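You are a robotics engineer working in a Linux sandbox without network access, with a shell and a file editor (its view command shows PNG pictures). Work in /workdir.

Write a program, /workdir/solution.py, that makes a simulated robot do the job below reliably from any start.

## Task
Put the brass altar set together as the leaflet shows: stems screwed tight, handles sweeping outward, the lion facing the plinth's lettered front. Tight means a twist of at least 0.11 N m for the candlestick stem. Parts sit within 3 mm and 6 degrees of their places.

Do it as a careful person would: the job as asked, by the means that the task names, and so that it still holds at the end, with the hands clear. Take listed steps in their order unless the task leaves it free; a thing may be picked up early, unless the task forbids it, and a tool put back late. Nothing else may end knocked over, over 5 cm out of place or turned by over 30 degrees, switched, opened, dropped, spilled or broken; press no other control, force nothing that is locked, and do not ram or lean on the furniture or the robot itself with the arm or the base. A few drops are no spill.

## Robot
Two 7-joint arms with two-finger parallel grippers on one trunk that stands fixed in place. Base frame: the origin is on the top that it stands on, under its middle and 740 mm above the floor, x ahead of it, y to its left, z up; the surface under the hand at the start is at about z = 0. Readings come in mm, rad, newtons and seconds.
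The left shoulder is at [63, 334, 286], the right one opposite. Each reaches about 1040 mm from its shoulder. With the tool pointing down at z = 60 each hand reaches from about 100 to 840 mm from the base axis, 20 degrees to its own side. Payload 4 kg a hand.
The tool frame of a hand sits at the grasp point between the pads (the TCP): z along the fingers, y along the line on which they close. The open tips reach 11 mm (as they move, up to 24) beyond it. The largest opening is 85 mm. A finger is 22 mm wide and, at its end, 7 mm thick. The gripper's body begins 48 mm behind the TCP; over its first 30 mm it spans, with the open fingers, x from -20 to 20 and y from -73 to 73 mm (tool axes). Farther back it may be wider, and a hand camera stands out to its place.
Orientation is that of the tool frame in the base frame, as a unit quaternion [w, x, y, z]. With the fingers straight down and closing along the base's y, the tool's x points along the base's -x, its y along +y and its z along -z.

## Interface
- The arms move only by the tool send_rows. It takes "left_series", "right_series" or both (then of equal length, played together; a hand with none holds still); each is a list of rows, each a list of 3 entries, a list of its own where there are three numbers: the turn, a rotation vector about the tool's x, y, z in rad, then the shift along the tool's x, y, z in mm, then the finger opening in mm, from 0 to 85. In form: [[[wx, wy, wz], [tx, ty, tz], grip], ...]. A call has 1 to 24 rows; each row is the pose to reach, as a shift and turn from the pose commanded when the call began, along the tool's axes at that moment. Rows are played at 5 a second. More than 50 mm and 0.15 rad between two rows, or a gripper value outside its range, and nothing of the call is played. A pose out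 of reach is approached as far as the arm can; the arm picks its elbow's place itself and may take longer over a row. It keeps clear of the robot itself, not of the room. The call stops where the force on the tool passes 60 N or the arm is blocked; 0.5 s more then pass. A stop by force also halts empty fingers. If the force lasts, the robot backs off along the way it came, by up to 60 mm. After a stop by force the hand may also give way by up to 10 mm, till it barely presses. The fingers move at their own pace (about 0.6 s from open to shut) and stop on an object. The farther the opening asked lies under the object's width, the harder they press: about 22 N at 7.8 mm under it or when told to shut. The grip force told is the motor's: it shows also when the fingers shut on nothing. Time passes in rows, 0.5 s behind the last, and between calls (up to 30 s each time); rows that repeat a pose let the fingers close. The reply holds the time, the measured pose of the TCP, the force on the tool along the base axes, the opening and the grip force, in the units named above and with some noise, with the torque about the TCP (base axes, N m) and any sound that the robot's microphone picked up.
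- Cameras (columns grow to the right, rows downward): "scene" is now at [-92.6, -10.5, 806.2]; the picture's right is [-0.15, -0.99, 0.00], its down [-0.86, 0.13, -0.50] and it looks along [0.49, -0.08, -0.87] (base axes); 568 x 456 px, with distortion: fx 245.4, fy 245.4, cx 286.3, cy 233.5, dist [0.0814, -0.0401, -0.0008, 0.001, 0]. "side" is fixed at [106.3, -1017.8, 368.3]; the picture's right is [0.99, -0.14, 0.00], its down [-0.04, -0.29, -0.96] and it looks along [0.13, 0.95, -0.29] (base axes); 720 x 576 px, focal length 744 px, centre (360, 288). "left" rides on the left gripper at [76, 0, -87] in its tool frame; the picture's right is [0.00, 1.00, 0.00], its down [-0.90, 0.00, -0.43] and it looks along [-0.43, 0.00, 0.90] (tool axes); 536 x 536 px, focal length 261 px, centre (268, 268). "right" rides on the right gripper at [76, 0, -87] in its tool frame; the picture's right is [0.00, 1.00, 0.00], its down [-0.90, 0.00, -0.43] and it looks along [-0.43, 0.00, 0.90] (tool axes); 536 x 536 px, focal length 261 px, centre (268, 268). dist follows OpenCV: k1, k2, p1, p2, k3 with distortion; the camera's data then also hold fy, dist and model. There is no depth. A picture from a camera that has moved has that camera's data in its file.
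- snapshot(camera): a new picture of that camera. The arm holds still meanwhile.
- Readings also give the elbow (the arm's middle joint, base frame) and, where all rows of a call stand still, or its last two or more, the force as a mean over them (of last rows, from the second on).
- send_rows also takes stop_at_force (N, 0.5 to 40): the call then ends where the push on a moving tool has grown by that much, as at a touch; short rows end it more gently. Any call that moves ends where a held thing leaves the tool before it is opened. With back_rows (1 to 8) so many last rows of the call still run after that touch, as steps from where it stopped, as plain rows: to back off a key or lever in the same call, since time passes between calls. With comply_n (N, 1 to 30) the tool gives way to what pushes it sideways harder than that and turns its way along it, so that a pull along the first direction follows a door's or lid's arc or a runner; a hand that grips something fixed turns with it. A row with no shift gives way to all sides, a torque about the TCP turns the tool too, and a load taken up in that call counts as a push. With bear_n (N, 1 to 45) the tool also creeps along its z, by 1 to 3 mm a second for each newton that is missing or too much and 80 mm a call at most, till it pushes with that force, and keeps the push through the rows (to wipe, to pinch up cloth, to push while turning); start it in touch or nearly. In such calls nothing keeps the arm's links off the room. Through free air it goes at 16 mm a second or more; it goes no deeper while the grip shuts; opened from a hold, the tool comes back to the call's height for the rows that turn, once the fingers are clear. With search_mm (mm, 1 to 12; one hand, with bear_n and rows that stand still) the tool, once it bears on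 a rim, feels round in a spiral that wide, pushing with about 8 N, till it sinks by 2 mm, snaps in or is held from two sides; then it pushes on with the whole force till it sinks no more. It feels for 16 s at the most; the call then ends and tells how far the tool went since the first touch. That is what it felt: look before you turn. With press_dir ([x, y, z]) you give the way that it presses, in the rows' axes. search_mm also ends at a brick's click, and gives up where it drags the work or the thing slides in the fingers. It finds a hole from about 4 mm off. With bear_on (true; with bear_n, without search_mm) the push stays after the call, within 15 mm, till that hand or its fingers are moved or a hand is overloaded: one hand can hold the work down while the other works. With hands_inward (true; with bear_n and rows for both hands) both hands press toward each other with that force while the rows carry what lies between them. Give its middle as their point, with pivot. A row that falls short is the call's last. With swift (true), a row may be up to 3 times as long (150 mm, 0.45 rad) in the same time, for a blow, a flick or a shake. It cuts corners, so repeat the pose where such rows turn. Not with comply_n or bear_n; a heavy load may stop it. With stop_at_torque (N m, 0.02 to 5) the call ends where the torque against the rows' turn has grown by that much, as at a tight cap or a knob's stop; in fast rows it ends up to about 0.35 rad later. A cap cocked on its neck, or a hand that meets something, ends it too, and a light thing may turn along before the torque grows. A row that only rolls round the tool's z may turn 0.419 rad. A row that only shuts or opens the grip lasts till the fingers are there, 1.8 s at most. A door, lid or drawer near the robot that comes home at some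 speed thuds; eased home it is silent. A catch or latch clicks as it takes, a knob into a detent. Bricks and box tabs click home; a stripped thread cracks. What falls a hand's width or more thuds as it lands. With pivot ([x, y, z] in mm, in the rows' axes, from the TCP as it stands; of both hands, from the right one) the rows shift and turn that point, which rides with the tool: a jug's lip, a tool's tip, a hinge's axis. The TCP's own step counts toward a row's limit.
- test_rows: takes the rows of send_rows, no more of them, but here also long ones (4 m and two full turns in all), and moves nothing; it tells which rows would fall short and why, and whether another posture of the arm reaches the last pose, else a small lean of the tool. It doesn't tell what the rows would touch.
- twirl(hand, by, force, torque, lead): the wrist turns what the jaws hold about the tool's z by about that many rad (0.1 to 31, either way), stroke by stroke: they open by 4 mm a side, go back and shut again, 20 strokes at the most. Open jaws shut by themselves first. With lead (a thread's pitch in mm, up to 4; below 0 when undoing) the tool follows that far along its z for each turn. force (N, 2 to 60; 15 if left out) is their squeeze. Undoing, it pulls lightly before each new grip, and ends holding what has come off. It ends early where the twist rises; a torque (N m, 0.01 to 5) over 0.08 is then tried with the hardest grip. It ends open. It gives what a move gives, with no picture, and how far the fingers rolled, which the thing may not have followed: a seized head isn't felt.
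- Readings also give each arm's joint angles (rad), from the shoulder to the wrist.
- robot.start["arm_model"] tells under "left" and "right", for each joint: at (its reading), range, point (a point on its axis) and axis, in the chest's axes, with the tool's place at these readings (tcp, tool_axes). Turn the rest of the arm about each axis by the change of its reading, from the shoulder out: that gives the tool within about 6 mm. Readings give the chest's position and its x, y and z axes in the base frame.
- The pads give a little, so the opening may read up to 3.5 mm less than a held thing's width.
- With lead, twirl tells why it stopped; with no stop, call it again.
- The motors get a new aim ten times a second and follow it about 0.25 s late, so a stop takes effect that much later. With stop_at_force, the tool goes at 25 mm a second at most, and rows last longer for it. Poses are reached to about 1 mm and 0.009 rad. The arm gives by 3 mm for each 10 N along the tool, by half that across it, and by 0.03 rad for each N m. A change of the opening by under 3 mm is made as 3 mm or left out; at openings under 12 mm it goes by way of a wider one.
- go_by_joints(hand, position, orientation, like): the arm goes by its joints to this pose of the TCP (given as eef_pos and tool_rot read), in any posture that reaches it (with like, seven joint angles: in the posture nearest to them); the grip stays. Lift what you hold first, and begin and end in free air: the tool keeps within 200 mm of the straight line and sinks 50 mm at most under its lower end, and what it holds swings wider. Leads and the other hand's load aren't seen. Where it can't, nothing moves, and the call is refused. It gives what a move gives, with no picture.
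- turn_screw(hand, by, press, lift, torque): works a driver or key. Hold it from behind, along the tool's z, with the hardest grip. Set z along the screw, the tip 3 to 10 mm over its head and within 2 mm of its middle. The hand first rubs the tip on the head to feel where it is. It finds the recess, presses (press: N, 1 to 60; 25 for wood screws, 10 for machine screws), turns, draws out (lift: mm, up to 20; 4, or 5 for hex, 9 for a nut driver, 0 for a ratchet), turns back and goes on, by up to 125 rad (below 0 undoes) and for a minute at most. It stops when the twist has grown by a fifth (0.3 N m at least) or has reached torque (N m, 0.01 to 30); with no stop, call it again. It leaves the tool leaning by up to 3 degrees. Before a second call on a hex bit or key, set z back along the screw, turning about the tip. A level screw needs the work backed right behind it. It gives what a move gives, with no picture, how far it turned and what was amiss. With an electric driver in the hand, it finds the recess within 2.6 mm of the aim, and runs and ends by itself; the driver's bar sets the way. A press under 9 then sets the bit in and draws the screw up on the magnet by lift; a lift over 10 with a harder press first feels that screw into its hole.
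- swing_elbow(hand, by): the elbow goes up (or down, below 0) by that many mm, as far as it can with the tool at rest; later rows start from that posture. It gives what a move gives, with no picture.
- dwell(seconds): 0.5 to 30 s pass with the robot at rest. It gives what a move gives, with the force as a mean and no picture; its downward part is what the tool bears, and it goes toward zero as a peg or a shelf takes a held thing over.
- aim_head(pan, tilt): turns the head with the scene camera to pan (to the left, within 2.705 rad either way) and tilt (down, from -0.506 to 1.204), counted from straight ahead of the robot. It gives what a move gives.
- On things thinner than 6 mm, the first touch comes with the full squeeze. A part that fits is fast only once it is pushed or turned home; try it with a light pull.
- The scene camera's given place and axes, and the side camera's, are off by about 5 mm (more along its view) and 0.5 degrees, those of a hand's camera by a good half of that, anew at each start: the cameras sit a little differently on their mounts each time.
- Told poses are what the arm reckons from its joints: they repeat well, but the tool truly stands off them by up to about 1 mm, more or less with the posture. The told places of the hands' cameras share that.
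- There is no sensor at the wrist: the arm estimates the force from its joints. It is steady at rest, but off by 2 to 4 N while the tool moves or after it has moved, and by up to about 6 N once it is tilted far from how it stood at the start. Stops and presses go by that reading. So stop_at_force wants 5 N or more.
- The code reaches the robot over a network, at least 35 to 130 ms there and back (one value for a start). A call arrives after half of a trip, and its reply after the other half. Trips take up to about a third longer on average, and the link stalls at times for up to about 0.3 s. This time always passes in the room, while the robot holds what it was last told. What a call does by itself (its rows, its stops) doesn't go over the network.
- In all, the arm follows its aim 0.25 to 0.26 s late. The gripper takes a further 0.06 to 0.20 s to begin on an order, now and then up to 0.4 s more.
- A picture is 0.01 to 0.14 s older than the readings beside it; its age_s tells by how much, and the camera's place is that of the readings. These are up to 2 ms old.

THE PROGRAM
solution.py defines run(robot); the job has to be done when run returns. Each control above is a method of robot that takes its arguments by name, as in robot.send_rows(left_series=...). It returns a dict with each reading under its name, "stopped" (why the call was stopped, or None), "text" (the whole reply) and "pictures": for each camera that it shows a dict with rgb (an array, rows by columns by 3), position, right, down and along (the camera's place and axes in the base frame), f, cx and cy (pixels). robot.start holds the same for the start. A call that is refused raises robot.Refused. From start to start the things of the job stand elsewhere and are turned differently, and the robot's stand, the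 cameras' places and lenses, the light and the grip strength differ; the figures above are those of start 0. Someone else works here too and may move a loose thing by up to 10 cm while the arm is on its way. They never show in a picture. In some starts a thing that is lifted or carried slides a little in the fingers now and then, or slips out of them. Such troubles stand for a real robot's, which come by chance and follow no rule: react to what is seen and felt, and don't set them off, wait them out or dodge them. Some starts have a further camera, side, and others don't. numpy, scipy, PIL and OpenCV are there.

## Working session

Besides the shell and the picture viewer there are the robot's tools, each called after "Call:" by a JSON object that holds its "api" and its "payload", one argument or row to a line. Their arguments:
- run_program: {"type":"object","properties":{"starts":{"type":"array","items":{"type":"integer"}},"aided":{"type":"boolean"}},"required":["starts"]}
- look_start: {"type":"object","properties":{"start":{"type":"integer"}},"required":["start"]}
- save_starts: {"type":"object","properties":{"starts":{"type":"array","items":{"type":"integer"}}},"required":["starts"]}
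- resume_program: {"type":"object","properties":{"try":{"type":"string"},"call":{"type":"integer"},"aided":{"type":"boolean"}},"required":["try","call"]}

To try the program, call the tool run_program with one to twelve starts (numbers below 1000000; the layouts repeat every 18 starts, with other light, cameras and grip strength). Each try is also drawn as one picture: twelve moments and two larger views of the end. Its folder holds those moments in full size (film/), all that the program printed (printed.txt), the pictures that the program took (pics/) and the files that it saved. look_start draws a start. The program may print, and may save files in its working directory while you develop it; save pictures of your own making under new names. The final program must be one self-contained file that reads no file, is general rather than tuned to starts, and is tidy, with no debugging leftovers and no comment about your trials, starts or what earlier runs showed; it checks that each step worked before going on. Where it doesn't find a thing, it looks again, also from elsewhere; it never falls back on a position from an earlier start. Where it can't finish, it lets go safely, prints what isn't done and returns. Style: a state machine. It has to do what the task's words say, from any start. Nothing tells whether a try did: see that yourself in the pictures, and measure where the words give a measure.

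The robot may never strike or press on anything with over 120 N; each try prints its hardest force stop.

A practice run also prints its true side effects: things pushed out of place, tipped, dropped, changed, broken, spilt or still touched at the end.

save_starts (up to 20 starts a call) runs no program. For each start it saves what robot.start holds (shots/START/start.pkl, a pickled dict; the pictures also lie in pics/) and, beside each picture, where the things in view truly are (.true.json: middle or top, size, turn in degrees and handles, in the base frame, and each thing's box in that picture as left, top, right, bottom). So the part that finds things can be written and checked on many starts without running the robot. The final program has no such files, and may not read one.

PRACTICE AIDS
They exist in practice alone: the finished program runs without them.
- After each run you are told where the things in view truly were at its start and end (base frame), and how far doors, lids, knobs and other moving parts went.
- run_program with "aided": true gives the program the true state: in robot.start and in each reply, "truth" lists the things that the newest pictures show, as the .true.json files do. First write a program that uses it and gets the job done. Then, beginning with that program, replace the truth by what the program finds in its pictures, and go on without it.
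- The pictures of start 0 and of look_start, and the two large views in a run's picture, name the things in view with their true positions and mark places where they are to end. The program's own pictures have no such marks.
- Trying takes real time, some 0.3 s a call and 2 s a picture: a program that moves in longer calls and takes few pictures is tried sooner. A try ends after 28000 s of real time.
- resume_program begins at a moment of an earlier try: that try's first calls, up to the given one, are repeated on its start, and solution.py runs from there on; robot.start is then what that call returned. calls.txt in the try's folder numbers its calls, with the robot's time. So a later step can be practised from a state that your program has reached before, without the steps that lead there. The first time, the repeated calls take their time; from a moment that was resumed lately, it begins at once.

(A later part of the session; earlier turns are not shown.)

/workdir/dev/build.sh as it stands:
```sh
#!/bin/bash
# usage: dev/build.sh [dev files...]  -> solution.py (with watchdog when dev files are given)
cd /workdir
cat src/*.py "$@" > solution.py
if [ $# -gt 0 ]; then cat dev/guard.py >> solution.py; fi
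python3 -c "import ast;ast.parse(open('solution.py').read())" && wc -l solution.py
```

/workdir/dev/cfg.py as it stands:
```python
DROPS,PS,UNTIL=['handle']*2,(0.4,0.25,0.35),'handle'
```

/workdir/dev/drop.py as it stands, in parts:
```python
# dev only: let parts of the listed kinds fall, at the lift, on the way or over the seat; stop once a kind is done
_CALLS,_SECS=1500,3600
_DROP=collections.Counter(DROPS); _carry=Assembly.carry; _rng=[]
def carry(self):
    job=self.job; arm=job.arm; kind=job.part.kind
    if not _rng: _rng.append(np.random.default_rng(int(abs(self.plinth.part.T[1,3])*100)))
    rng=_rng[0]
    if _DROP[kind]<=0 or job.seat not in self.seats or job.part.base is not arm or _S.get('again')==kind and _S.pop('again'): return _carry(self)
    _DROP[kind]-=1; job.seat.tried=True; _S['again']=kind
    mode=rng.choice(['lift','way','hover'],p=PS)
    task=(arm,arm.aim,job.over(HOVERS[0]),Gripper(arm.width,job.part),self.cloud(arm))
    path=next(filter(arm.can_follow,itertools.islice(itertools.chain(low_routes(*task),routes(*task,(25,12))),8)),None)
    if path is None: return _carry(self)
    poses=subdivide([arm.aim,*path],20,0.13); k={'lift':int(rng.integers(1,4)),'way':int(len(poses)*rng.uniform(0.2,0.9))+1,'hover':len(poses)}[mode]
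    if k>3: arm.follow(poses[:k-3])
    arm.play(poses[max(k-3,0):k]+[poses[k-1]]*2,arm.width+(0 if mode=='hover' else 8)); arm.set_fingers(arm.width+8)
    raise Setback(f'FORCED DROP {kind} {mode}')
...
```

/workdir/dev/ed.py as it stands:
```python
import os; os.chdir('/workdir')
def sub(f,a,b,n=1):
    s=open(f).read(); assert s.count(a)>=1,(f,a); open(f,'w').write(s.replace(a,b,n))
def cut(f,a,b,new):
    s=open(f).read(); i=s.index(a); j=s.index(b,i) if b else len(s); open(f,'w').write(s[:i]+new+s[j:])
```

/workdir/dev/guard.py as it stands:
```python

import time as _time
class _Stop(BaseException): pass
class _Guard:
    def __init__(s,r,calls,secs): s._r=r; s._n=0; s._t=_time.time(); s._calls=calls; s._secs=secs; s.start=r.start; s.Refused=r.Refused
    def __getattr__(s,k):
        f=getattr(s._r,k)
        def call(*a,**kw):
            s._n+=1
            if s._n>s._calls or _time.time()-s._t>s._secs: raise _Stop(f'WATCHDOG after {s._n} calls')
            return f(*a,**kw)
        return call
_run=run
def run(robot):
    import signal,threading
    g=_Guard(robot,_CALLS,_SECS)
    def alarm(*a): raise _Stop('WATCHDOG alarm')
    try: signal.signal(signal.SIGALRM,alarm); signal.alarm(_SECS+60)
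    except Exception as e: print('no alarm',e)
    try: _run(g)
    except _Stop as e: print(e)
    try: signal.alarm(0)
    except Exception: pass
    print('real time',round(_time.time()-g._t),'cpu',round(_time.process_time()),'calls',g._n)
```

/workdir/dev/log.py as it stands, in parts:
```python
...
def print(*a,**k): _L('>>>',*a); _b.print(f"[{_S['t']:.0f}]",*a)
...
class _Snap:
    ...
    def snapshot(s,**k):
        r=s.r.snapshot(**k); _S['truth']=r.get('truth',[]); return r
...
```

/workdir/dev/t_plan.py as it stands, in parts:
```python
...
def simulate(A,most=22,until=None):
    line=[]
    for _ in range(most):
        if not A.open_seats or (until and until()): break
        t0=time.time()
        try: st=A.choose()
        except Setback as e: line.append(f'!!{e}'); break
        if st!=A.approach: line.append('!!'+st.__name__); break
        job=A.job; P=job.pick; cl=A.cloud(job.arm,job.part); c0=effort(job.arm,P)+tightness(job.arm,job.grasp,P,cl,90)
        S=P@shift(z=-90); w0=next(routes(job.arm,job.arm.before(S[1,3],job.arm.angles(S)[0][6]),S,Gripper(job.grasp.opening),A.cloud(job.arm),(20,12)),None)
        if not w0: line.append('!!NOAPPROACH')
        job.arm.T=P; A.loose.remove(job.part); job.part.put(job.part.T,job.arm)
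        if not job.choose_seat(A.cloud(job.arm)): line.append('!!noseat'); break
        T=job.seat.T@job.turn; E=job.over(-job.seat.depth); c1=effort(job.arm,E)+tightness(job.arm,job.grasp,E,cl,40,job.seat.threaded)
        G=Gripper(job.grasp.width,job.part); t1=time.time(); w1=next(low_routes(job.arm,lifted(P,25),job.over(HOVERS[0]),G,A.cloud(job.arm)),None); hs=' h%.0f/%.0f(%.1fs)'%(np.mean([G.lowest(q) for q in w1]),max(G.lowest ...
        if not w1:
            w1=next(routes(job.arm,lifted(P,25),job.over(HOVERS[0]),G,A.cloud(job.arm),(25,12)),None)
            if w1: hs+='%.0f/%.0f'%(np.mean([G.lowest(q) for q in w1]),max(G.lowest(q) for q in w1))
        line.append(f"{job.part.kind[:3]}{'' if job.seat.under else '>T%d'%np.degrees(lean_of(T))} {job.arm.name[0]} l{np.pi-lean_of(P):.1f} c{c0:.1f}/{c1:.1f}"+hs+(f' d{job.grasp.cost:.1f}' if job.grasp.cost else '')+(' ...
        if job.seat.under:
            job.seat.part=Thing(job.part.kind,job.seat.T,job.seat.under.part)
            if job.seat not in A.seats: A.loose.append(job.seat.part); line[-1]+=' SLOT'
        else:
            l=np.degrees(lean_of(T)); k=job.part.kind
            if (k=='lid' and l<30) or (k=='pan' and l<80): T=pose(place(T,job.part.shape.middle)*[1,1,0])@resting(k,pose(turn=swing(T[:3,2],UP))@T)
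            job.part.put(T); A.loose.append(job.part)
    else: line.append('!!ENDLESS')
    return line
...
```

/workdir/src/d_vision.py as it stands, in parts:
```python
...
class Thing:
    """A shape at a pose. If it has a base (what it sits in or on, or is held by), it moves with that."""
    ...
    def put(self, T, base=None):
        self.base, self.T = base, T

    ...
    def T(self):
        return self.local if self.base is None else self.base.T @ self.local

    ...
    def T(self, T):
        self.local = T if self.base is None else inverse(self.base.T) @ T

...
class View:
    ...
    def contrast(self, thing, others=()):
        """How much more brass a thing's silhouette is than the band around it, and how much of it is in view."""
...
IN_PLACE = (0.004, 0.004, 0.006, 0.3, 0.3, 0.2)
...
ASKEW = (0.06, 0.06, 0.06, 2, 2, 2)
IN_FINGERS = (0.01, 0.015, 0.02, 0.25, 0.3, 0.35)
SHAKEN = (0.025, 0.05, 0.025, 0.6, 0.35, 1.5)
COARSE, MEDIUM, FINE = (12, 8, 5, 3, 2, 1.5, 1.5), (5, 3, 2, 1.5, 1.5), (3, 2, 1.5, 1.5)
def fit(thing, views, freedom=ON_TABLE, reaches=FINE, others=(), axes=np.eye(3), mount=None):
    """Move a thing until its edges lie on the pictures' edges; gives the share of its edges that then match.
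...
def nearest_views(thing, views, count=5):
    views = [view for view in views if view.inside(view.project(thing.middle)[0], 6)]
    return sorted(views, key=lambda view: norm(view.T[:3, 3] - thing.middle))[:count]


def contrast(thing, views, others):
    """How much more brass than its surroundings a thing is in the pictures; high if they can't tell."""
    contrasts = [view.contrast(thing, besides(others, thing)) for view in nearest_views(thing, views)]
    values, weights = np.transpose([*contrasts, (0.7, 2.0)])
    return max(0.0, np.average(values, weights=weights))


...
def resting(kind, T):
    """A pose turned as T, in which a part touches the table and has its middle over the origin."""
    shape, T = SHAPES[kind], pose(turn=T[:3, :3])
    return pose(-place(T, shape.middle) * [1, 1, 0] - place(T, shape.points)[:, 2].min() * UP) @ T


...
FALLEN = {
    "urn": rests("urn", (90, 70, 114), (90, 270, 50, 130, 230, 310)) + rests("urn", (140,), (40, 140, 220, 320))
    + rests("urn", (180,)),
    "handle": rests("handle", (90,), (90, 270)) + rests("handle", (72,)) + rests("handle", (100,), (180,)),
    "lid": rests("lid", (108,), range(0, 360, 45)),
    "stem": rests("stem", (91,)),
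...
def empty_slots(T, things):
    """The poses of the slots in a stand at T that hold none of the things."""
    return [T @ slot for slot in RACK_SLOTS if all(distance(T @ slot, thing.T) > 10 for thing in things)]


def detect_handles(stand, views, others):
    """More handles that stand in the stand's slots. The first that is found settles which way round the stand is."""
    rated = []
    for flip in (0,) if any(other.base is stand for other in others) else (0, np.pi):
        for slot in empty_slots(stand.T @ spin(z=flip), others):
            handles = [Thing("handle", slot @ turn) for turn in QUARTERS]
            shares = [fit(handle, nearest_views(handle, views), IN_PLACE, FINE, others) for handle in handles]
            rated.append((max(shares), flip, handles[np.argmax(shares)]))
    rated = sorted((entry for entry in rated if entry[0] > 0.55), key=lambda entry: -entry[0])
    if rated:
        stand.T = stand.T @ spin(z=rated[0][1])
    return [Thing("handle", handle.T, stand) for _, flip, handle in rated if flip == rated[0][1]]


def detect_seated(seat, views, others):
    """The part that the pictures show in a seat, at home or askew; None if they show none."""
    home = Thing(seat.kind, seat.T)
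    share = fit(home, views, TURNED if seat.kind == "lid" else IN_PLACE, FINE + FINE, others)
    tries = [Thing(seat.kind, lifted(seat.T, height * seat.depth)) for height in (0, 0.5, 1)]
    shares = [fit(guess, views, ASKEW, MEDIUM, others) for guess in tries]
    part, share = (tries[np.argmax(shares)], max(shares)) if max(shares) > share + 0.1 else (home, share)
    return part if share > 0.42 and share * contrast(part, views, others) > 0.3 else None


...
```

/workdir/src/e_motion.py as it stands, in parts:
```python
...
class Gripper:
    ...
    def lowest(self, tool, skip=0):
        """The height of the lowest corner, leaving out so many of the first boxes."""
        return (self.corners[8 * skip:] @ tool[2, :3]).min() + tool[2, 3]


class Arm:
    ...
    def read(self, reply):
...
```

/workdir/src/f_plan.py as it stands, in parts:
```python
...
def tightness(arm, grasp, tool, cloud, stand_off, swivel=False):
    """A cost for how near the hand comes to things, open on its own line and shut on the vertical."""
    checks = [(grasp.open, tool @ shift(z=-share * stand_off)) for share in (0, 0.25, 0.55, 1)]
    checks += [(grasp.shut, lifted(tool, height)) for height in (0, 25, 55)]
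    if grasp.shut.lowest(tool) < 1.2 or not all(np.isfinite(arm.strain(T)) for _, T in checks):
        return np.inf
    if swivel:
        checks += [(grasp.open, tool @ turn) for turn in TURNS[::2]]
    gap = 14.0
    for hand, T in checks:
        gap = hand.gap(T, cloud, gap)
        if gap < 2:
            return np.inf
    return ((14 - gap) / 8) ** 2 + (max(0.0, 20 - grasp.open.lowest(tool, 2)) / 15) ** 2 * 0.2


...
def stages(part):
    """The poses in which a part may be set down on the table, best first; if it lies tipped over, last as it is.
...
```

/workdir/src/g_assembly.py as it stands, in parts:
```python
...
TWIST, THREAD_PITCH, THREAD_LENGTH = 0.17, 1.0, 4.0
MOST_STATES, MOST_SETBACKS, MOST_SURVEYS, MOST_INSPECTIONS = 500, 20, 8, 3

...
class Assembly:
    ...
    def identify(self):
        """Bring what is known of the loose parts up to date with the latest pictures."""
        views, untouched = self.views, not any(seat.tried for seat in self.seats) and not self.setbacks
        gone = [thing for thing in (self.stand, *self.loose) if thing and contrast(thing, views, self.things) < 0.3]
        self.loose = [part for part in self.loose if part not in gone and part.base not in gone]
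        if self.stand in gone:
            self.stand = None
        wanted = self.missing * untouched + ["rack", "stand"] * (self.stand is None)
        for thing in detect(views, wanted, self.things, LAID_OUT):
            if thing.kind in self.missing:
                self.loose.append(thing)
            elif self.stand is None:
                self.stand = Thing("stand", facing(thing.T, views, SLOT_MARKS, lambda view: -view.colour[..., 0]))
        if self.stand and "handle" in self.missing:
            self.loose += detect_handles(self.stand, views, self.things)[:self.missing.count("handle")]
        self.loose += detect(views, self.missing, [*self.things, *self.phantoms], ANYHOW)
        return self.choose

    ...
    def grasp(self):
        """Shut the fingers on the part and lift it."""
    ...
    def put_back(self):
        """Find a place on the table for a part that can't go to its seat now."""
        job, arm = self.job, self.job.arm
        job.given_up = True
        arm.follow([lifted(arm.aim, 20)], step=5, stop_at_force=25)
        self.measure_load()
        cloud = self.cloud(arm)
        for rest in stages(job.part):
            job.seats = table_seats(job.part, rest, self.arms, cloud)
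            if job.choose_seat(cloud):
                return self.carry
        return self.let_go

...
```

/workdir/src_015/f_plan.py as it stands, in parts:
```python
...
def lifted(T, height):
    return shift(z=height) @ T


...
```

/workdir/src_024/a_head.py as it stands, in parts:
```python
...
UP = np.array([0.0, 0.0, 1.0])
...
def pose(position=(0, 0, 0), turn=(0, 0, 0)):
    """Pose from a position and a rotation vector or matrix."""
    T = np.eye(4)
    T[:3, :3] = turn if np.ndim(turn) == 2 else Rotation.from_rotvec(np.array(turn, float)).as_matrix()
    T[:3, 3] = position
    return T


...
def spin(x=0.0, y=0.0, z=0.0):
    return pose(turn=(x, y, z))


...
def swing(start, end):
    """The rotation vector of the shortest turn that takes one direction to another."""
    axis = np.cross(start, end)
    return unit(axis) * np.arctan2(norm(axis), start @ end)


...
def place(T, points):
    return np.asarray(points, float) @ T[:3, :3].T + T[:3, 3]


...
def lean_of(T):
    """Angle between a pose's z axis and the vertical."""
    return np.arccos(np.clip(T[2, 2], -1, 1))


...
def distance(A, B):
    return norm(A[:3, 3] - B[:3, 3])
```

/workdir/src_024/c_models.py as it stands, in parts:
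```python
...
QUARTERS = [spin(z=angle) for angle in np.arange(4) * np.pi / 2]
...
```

Call:
{"api": "run_program", "payload": {
  "starts": [36],
  "aided": true
}}

```text
start 36: the program ran to its end; ended at 170 s after 65 calls; force stops 0; side effects: none; picture: runs/026_start36/film.png
truly, at the start (base frame, mm): altar plinth middle [359.0, -72.0, 31.0], turned -99.0 degrees; brass urn middle [384.0, -323.0, 51.0], turned 82.0 degrees; urn handle middle [201.0, -356.0, 45.0], turned -85.0 degrees; urn handle middle [207.0, -421.0, 45.0], turned -85.0 degrees; lion lid middle [251.0, -515.0, 32.0], turned -164.0 degrees; drip pan middle [114.0, 21.0, 7.0], turned -19.0 degrees; candle socket middle [213.0, 2.0, 16.0], turned -122.0 degrees; drip pan middle [281.0, 387.0, 7.0], turned -90.0 degrees; candle socket middle [218.0, 107.0, 16.0], turned -123.0 degrees; candlestick stem middle [333.0, 225.0, 14.0], turned -103.0 degrees; candlestick stem middle [275.0, -390.0, 45.0], turned -127.0 degrees; gift box leaflet middle [551.0, -430.0, 133.0], turned 90.0 degrees; red gift box lid flap middle [530.0, -50.0, 2.0], turned to -0.0 degrees (shut 90.0, open 0.0); red gift box lid middle [597.0, -50.0, 2.0], turned to -0.0 degrees (shut 90.0, open 0.0); red gift box right lid wing middle [595.0, 44.0, 2.0], turned to 0.0 degrees (shut 90.0, open 0.0); red gift box back wall middle [669.0, -50.0, 2.0], turned to -0.0 degrees (shut 90.0, open 0.0)
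truly, at the end (base frame, mm): altar plinth middle [359.0, -72.0, 31.0], turned -99.0 degrees; brass urn middle [384.0, -323.0, 51.0], turned 82.0 degrees; urn handle middle [201.0, -356.0, 45.0], turned -85.0 degrees; urn handle middle [207.0, -421.0, 45.0], turned -85.0 degrees; lion lid middle [251.0, -515.0, 32.0], turned -164.0 degrees; drip pan middle [114.0, 21.0, 7.0], turned -19.0 degrees; candle socket middle [213.0, 2.0, 16.0], turned -122.0 degrees; drip pan middle [281.0, 387.0, 7.0], turned -90.0 degrees; candle socket middle [218.0, 107.0, 16.0], turned -123.0 degrees; candlestick stem middle [333.0, 225.0, 14.0], turned -103.0 degrees; candlestick stem middle [275.0, -390.0, 45.0], turned -127.0 degrees; altar set leaflet middle [533.0, 333.0, 133.0], turned -88.0 degrees
truly, parts that move: red gift box lid flap turns from 90 (shut) to 0 (open) degrees: -0 at the start, -0 to -0 on the way, -0 at the end; red gift box lid turns from 90 (shut) to 0 (open) degrees: -0 at the start, -0 to -0 on the way, -0 at the end; red gift box right lid wing turns from 90 (shut) to 0 (open) degrees: 0 at the start, 0 to 0 on the way, 0 at the end; red gift box back wall turns from 90 (shut) to 0 (open) degrees: -0 at the start, -0 to -0 on the way, -0 at the end; red gift box left lid wing turns from 90 (shut) to 0 (open) degrees: 0 at the start, 0 to 0 on the way, 0 at the end
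zrow [-0.93 -0.   -0.36] stopped False F [ 1.1 -1.8 -0.4] [0.5 0.9 1.7] lowest -9.6 [ 54.  52.  78. 112. -10.  31.  22.]
zrow [-0.77  0.53 -0.36] stopped False F [ 1.1 -1.1  5.7] [ 1.1 -1.1  5.7] lowest -11.0 [ 24.  29.  53.  88. -11.  29.   2.]
zrow [-0.77 -0.53 -0.36] stopped False F [2.4 0.6 2.6] [3.1 0.4 2.6] lowest -11.0 [ 24.  29.  52.  89. -11.  29.   1.]
zrow [-0.78  0.   -0.62] stopped False F [ 1.  -0.4  2.3] [ 1.1 -0.7  1.8] lowest -2.6 [ 41.  54. 105. 100.  -3.  38.  38.]
zrow [-0.33  0.85 -0.41] stopped False F [ 0.7 -0.9  1.4] [ 1.  -1.2  1.5] lowest -4.3 [ 9. 27. 56. 62. 20. 48. 17.]
real time 148 cpu 1 calls 65
```

```bash
cd /workdir && cat > dev/probe2.py <<'EOF'
_CALLS,_SECS=100,600
def run(robot):
    r=robot.dwell(seconds=1); print(r['right_eef_pos'],r['right_elbow'],r['right_joint angles'],r['right_force'],r['right_torque'])
    robot.aim_head(pan=-1.2,tilt=1.0); p=robot.snapshot(camera='scene')['pictures']['scene']; cv2.imwrite('a.png',p['rgb'][...,2::-1])
    try: p=robot.snapshot(camera='side')['pictures']['side']; cv2.imwrite('b.png',p['rgb'][...,2::-1])
    except Exception as e: print(e)
EOF
bash dev/build.sh dev/probe2.py
```

```text
1964 solution.py
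```

Call:
{"api": "resume_program", "payload": {
  "try": "025_start36",
  "call": 301,
  "aided": true
}}

```text
start 36: the program ran to its end; ended at 630 s after 4 calls; force stops 0; side effects: br handle0 is still touched; picture: runs/027_start36/film.png
truly, at the start (base frame, mm): altar plinth middle [359.0, -72.0, 31.0], turned -99.0 degrees; brass urn middle [384.0, -323.0, 51.0], turned 82.0 degrees; urn handle middle [201.0, -356.0, 45.0], turned -85.0 degrees; urn handle middle [207.0, -421.0, 45.0], turned -85.0 degrees; lion lid middle [251.0, -515.0, 32.0], turned -164.0 degrees; drip pan middle [114.0, 21.0, 7.0], turned -19.0 degrees; candle socket middle [213.0, 2.0, 16.0], turned -122.0 degrees; drip pan middle [281.0, 387.0, 7.0], turned -90.0 degrees; candle socket middle [218.0, 107.0, 16.0], turned -123.0 degrees; candlestick stem middle [333.0, 225.0, 14.0], turned -103.0 degrees; candlestick stem middle [275.0, -390.0, 45.0], turned -127.0 degrees; gift box leaflet middle [551.0, -430.0, 133.0], turned 90.0 degrees; red gift box lid flap middle [530.0, -50.0, 2.0], turned to -0.0 degrees (shut 90.0, open 0.0); red gift box lid middle [597.0, -50.0, 2.0], turned to -0.0 degrees (shut 90.0, open 0.0); red gift box right lid wing middle [595.0, 44.0, 2.0], turned to 0.0 degrees (shut 90.0, open 0.0); red gift box back wall middle [669.0, -50.0, 2.0], turned to -0.0 degrees (shut 90.0, open 0.0)
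truly, at the end (base frame, mm): altar plinth middle [359.0, -72.0, 31.0], turned -99.0 degrees; brass urn middle [359.0, -73.0, 65.0], turned -99.0 degrees; urn handle middle [200.0, -430.0, 56.0], turned -173.0 degrees; urn handle middle [350.0, -128.0, 117.0], turned -99.0 degrees; lion lid middle [251.0, -515.0, 32.0], turned -164.0 degrees; drip pan middle [114.0, 21.0, 7.0], turned -19.0 degrees; candle socket middle [213.0, 2.0, 16.0], turned -122.0 degrees; drip pan middle [281.0, 387.0, 7.0], turned -90.0 degrees; candle socket middle [218.0, 107.0, 16.0], turned -123.0 degrees; candlestick stem middle [333.0, 225.0, 14.0], turned -103.0 degrees; candlestick stem middle [275.0, -390.0, 45.0], turned -127.0 degrees; handle stand middle [204.0, -389.0, 10.0], turned -85.0 degrees; gift box leaflet middle [551.0, -430.0, 133.0], turned 90.0 degrees; teal banded bamboo tube middle [335.0, -829.0, 9.0], turned -90.0 degrees
truly, parts that move: red gift box lid flap turns from 90 (shut) to 0 (open) degrees: -0 at the start, -0 to -0 on the way, -0 at the end; red gift box lid turns from 90 (shut) to 0 (open) degrees: -0 at the start, -0 to -0 on the way, -0 at the end; red gift box right lid wing turns from 90 (shut) to 0 (open) degrees: 0 at the start, 0 to 0 on the way, 0 at the end; red gift box back wall turns from 90 (shut) to 0 (open) degrees: -0 at the start, -0 to -0 on the way, -0 at the end; red gift box left lid wing turns from 90 (shut) to 0 (open) degrees: 0 at the start, 0 to 0 on the way, 0 at the end; red gift box left back ear turns from 90 (shut) to 0 (open) degrees: 0 at the start, 0 to 0 on the way, 0 at the end; red gift box right back ear turns from 90 (shut) to 0 (open) degrees: 0 at the start, 0 to 0 on the way, 0 at the end
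[203.9, -447.0, 73.9] [-127.0, -706.0, 257.2] [-2.009, 1.653, -1.248, 1.869, 0.506, 1.482, -0.735] [3.1, -0.3, -2.0] [0.31, 0.04, 0.21]
real time 5 cpu 1 calls 4
```

```bash
cd /workdir && cat > /tmp/e.py <<'EOF'
exec(open('dev/ed.py').read())
f='src/d_vision.py'
cut(f,'def detect_handles(','def detect_seated(','''def detect_handles(stand, views, others, flips):
    """More handles that stand in the stand's slots. The best one settles by which of the flips the stand is turned."""
    def rate(slot, freedom, reaches):
        handles = [Thing("handle", slot @ turn) for turn in QUARTERS]
        return max(((fit(handle, nearest_views(handle, views), freedom, reaches, others), handle) for handle in handles),
                   key=lambda entry: entry[0])

    rated = []
    for flip in flips:
        for slot in empty_slots(stand.T @ spin(z=flip), others):
            share, handle = rate(slot, IN_PLACE, FINE)
            share, handle = (share, handle) if share > 0.55 else rate(lifted(slot, 3), COCKED, COARSE)
            if share > 0.55 and contrast(handle, views, others) > 0.5:
                rated.append((share, flip, handle))
    rated.sort(key=lambda entry: -entry[0])
    if rated:
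        stand.T = stand.T @ spin(z=rated[0][1])
    return [Thing("handle", handle.T, stand if distance(handle.T, stand.T) and lean_of(handle.T) < 0.05 else None)
            for _, flip, handle in rated if flip == rated[0][1]]


''')
sub(f,"stand if distance(handle.T, stand.T) and lean_of(handle.T) < 0.05 else None)\n            for","stand if lean_of(handle.T) < 0.05 else None)\n            for")
sub(f,'''IN_FINGERS = (''','''COCKED = (0.15, 0.15, 0.1, 4, 4, 3)
IN_FINGERS = (''')
f='src/g_assembly.py'
sub(f,'''        wanted = self.missing * untouched + ["rack", "stand"] * (self.stand is None)
''','''        flips = (0,) if self.stand else (0, np.pi)
        wanted = self.missing * untouched + ["rack", "stand"] * (self.stand is None)
''')
sub(f,'detect_handles(self.stand, views, self.things)[','detect_handles(self.stand, views, self.things, flips)[')
sub(f,'''        for rest in stages(job.part):
            job.seats''','''        for rest in stages(job.part) + FALLEN[job.part.kind]:
            job.seats''')
f='src/f_plan.py'
sub(f,'''    if grasp.shut.lowest(tool) < 1.2 or not''','''    if min(grasp.shut.lowest(tool), grasp.open.lowest(tool)) < 1.2 or not''')
sub('dev/t_plan.py',"""            job.part.put(T); A.loose""","""            if k=='handle' and 0.5<abs(T[2,1])<0.95: T=pose(place(T,job.part.shape.middle)*[1,1,0])@resting(k,pose(turn=swing(T[:3,1]*np.sign(T[2,1]),UP))@T)
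            job.part.put(T); A.loose""")
EOF
python3 /tmp/e.py; grep -n "detect_handles" dev/*.py; (REST=3 timeout 550 python3 -m dev.t_fall handle 9 1 -v > /tmp/a.txt & REST=2 timeout 550 python3 -m dev.t_fall handle 9 2 -v > /tmp/b.txt; wait); cat /tmp/a.txt /tmp/b.txt | sed -E 's/ c[0-9.]+\/[0-9.]+//g' | cut -c1-230
```

```text
0 s15 [344. -97.   9.] pl [297. -16.   9.] rest 2 4s han l l0.5 d1.2
1 s3 [ 188. -301.    9.] pl [ 251. -122.    9.] rest 2 4s han l l0.5 d0.8; han l l0.3 d0.3Traceback (most recent call last):
  File "<frozen runpy>", line 203, in _run_module_as_main
  File "<frozen runpy>", line 88, in _run_code
  File "/workdir/dev/t_fall.py", line 21, in <module>
    part.put(T); t0=time.time(); line=simulate(A,7,lambda:all(q.part for q in seats)); fail=any('!!' in l for l in line); bad+=fail
                                      ~~~~~~~~^^^^^^^^^^^^^^^^^^^^^^^^^^^^^^^^^^^^^^^
  File "/workdir/dev/t_plan.py", line 17, in simulate
    try: st=A.choose()
            ~~~~~~~~^^
  File "/workdir/src/g_assembly.py", line 262, in choose
    self.job = self.direct_job(begun or pairs) or self.staging_job(parts, seats)
                                                  ~~~~~~~~~~~~~~~~^^^^^^^^^^^^^^
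  File "/workdir/src/g_assembly.py", line 277, in staging_job
    options = {part: self.stagings(part) for part in parts}
                     ~~~~~~~~~~~~~^^^^^^
  File "/workdir/src/g_assembly.py", line 292, in stagings
    return slots + [table_seats(part, rest, self.arms, cloud) for rest in stages(part)]
                                                                          ~~~~~~^^^^^^
  File "/workdir/src/f_plan.py", line 221, in stages
    toppling = rests(part.kind, (tilt,), (bearing - 45, bearing + 45)) * on_edge
               ~~~~~~~~~~~~~~~~~~~~~~~~~~~~~~~~~~~~~~~~~~~~~~~~~~~~~~~~^~~~~~~~~
TypeError: can't multiply sequence by non-int of type 'numpy.bool'
Traceback (most recent call last):
  File "/workdir/dev/t_fall.py", line 21, in <module>
    part.put(T); t0=time.time(); line=simulate(A,7,lambda:all(q.part for q in seats)); fail=any('!!' in l for l in line); bad+=fail
                                      ~~~~~~~~^^^^^^^^^^^^^^^^^^^^^^^^^^^^^^^^^^^^^^^
  File "/workdir/dev/t_plan.py", line 17, in simulate
    try: st=A.choose()
            ~~~~~~~~^^
  File "/workdir/src/g_assembly.py", line 262, in choose
    self.job = self.direct_job(begun or pairs) or self.staging_job(parts, seats)
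                                                  ~~~~~~~~~~~~~~~~^^^^^^^^^^^^^^
  File "/workdir/src/g_assembly.py", line 277, in staging_job
    options = {part: self.stagings(part) for part in parts}
                     ~~~~~~~~~~~~~^^^^^^
  File "/workdir/src/g_assembly.py", line 292, in stagings
    return slots + [table_seats(part, rest, self.arms, cloud) for rest in stages(part)]
                                                                          ~~~~~~^^^^^^
  File "/workdir/src/f_plan.py", line 221, in stages
    toppling = rests(part.kind, (tilt,), (bearing - 45, bearing + 45)) * on_edge
               ~~~~~~~~~~~~~~~~~~~~~~~~~~~~~~~~~~~~~~~~~~~~~~~~~~~~~~~~^~~~~~~~~
TypeError: can't multiply sequence by non-int of type 'numpy.bool'
```

```bash
cd /workdir && cat > /tmp/e.py <<'EOF'
exec(open('dev/ed.py').read())
f='src/f_plan.py'
sub(f,"(bearing - 45, bearing + 45)) * on_edge","(bearing - 45, bearing + 45) if on_edge else ())")
EOF
python3 /tmp/e.py; (REST=3 timeout 570 python3 -m dev.t_fall handle 9 1 -v > /tmp/a.txt & REST=2 timeout 570 python3 -m dev.t_fall handle 9 2 -v > /tmp/b.txt; wait); cat /tmp/a.txt /tmp/b.txt | sed -E 's/ c[0-9.]+\/[0-9.]+//g' | cut -c1-230
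```

```text
0 s8 [ 411. -138.   38.] pl [-33. -32.  38.] rest 3 11s han r l0.0 d0.3; !!no way to take the handle
1 s1 [ 314. -207.   16.] pl [316. -54.  16.] rest 3 11s han r l0.0 d0.3; han>T100 l l0.5 d3.0 4s; han l l0.8 d2.3 SLOT; han r l0.0 d0.3
2 s1 [326. -72.  16.] pl [181. -42.  16.] rest 3 3s han l l0.7 d3.5; han r l0.0 d0.3
3 s13 [281. 225.  16.] pl [  -5. -100.   16.] rest 3 2s han l l0.7 d1.2
4 s7 [ 291. -391.   16.] pl [341. -69.  16.] rest 3 11s han>T100 r l0.5 d3.0 7s; han l l0.8 d2.3 SLOT; han r l0.3 d0.8
5 s15 [248. -36.  16.] pl [ 236. -112.   16.] rest 3 1s han r l0.7 d1.2
6 s12 [ 276. -562.   16.] pl [364. -78.  16.] rest 3 3s !!no way to take the handle
7 s2 [ 360. -136.   16.] pl [-244.   38.   16.] rest 3 1s han l l1.0 d1.2
8 s10 [ 279. -396.   16.] pl [296. -81.  16.] rest 3 20s han>T100 r l0.2 d0.8 14s; han l l0.7 d1.2 SLOT; han r l0.5 d0.3
handle bad 2 of 9
0 s15 [344. -97.   9.] pl [297. -16.   9.] rest 2 3s han l l0.5 d1.2
1 s3 [ 188. -301.    9.] pl [ 251. -122.    9.] rest 2 3s han l l0.5 d0.8; han l l0.3 d0.3
2 s6 [ 249. -249.    9.] pl [ -94. -230.    9.] rest 2 11s han>T72 l l0.0 d0.8 4s; han>T90 l l0.0 d1.0 5s; han l l0.5 d3.5
3 s10 [ 154. -447.    9.] pl [ 347. -206.    9.] rest 2 3s !!no way to take the handle
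4 s11 [233.  62.   9.] pl [ 134. -122.    9.] rest 2 3s han r l0.5 d0.8; han l l0.0 d0.3
5 s3 [ 168. -313.    9.] pl [ 263. -142.    9.] rest 2 4s han l l0.5 d0.8; han l l0.3 d0.3
6 s11 [255.  80.   9.] pl [118. -98.   9.] rest 2 1s han l l0.5 d0.8
7 s6 [ 120. -295.    9.] pl [-228. -263.    9.] rest 2 5s han r l0.5 d0.8; !!no way to take the handle
8 s13 [332. 128.  32.] pl [ 88. -43.  32.] rest 2 19s han l l0.0 d0.3 5s; han>T72 r l0.3 d2.0 10s; han r l0.8 d2.3 SLOT; han l l0.0 d0.3
handle bad 2 of 9
```

```bash
cd /workdir && sed -i 's/= 500, 20, 8, 3/= 800, 40, 10, 4/' src/g_assembly.py && sed -i 's/^_CALLS,_SECS=1500,3600/_CALLS,_SECS=2000,5000/' dev/drop.py && sed -i "s/arm.play(poses\[max(k-3,0):k\]+\[poses\[k-1\]\]\*2/k=min(k,len(poses)); arm.play(poses[max(k-3,0):k]+[poses[k-1]]*2/" dev/drop.py && echo "DROPS,PS,UNTIL=['urn','lid','stem','pan','socket'],(0.25,0.4,0.35),None" > dev/cfg.py && grep -n "arm.play" dev/drop.py && bash dev/build.sh dev/log.py dev/cfg.py dev/drop.py && cat dev/stats.py
```

```text
17:    k=min(k,len(poses)); arm.play(poses[max(k-3,0):k]+[poses[k-1]]*2,arm.width+(0 if mode=='hover' else 8)); arm.set_fingers(arm.width+8)
2087 solution.py
import sys,glob,re,collections,numpy as np
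S=collections.defaultdict(list); H=collections.defaultdict(list); O=collections.defaultdict(list); E=collections.defaultdict(list)
def vec(s): return np.array(s.split(),float)
for run in sys.argv[1:]:
  for f in sorted(glob.glob(f'/workdir/runs/{run}*/log.txt')):
    st='';kind='';name=f.split('/')[3]
    for l in open(f):
        if l.startswith('=='):
            st=l.split()[1]
            if st=='approach': kind=l.split()[5]
        m=re.match(r'\s+#(\d+) locate (\w+) ([-\d.]+)',l)
        if m: S[st,'locate',m[2]].append((float(m[3]),name,m[1]))
        m=re.match(r'\s+#(\d+) load ([-\d.]+)',l)
        if m:
            S['any','load',kind].append((float(m[2]),name,m[1]))
        m=re.match(r'\s+#(\d+) seated (\w+) (\w+) home share ([\d.]+)',l)
        if m: S[st,'seated',m[2]].append((float(m[4]),name,m[1]+m[3][0]))
        m=re.match(r'\s+holds (\w+) (\w+) \[(.*?)\] \[(.*?)\]',l)
        if m: H[st,m[1]].append((np.linalg.norm(vec(m[3])),np.linalg.norm(vec(m[4])[:2 if m[1] in('stem','pan','socket') else 3]),m[2]))
        m=re.match(r'\s+off home \[(.*?)\].*-> (\w+)',l)
        if m: O[kind].append(vec(m[1]))
for k in sorted(S):
    v=sorted(S[k]); print(*k,'n',len(v),'median %.2f'%v[len(v)//2][0],'lowest',' '.join('%.2f(%s#%s)'%(a,b.replace('_start',':'),c) for a,b,c in v[:3]))
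for k in sorted(H): print('holds',*k,'n',len(H[k]),'max off %.1f ang %.1f'%(max(h[0] for h in H[k]),max(h[1] for h in H[k])),'false',sum(h[2]=='False' for h in H[k]))
for k in O: a=np.array(O[k]); print('off home',k,'n',len(a),'xy max %.1f'%np.linalg.norm(a[:,:2],axis=1).max(),'z',np.sort(a[:,2]).round(1)[[0,len(a)//2,-1]])
```

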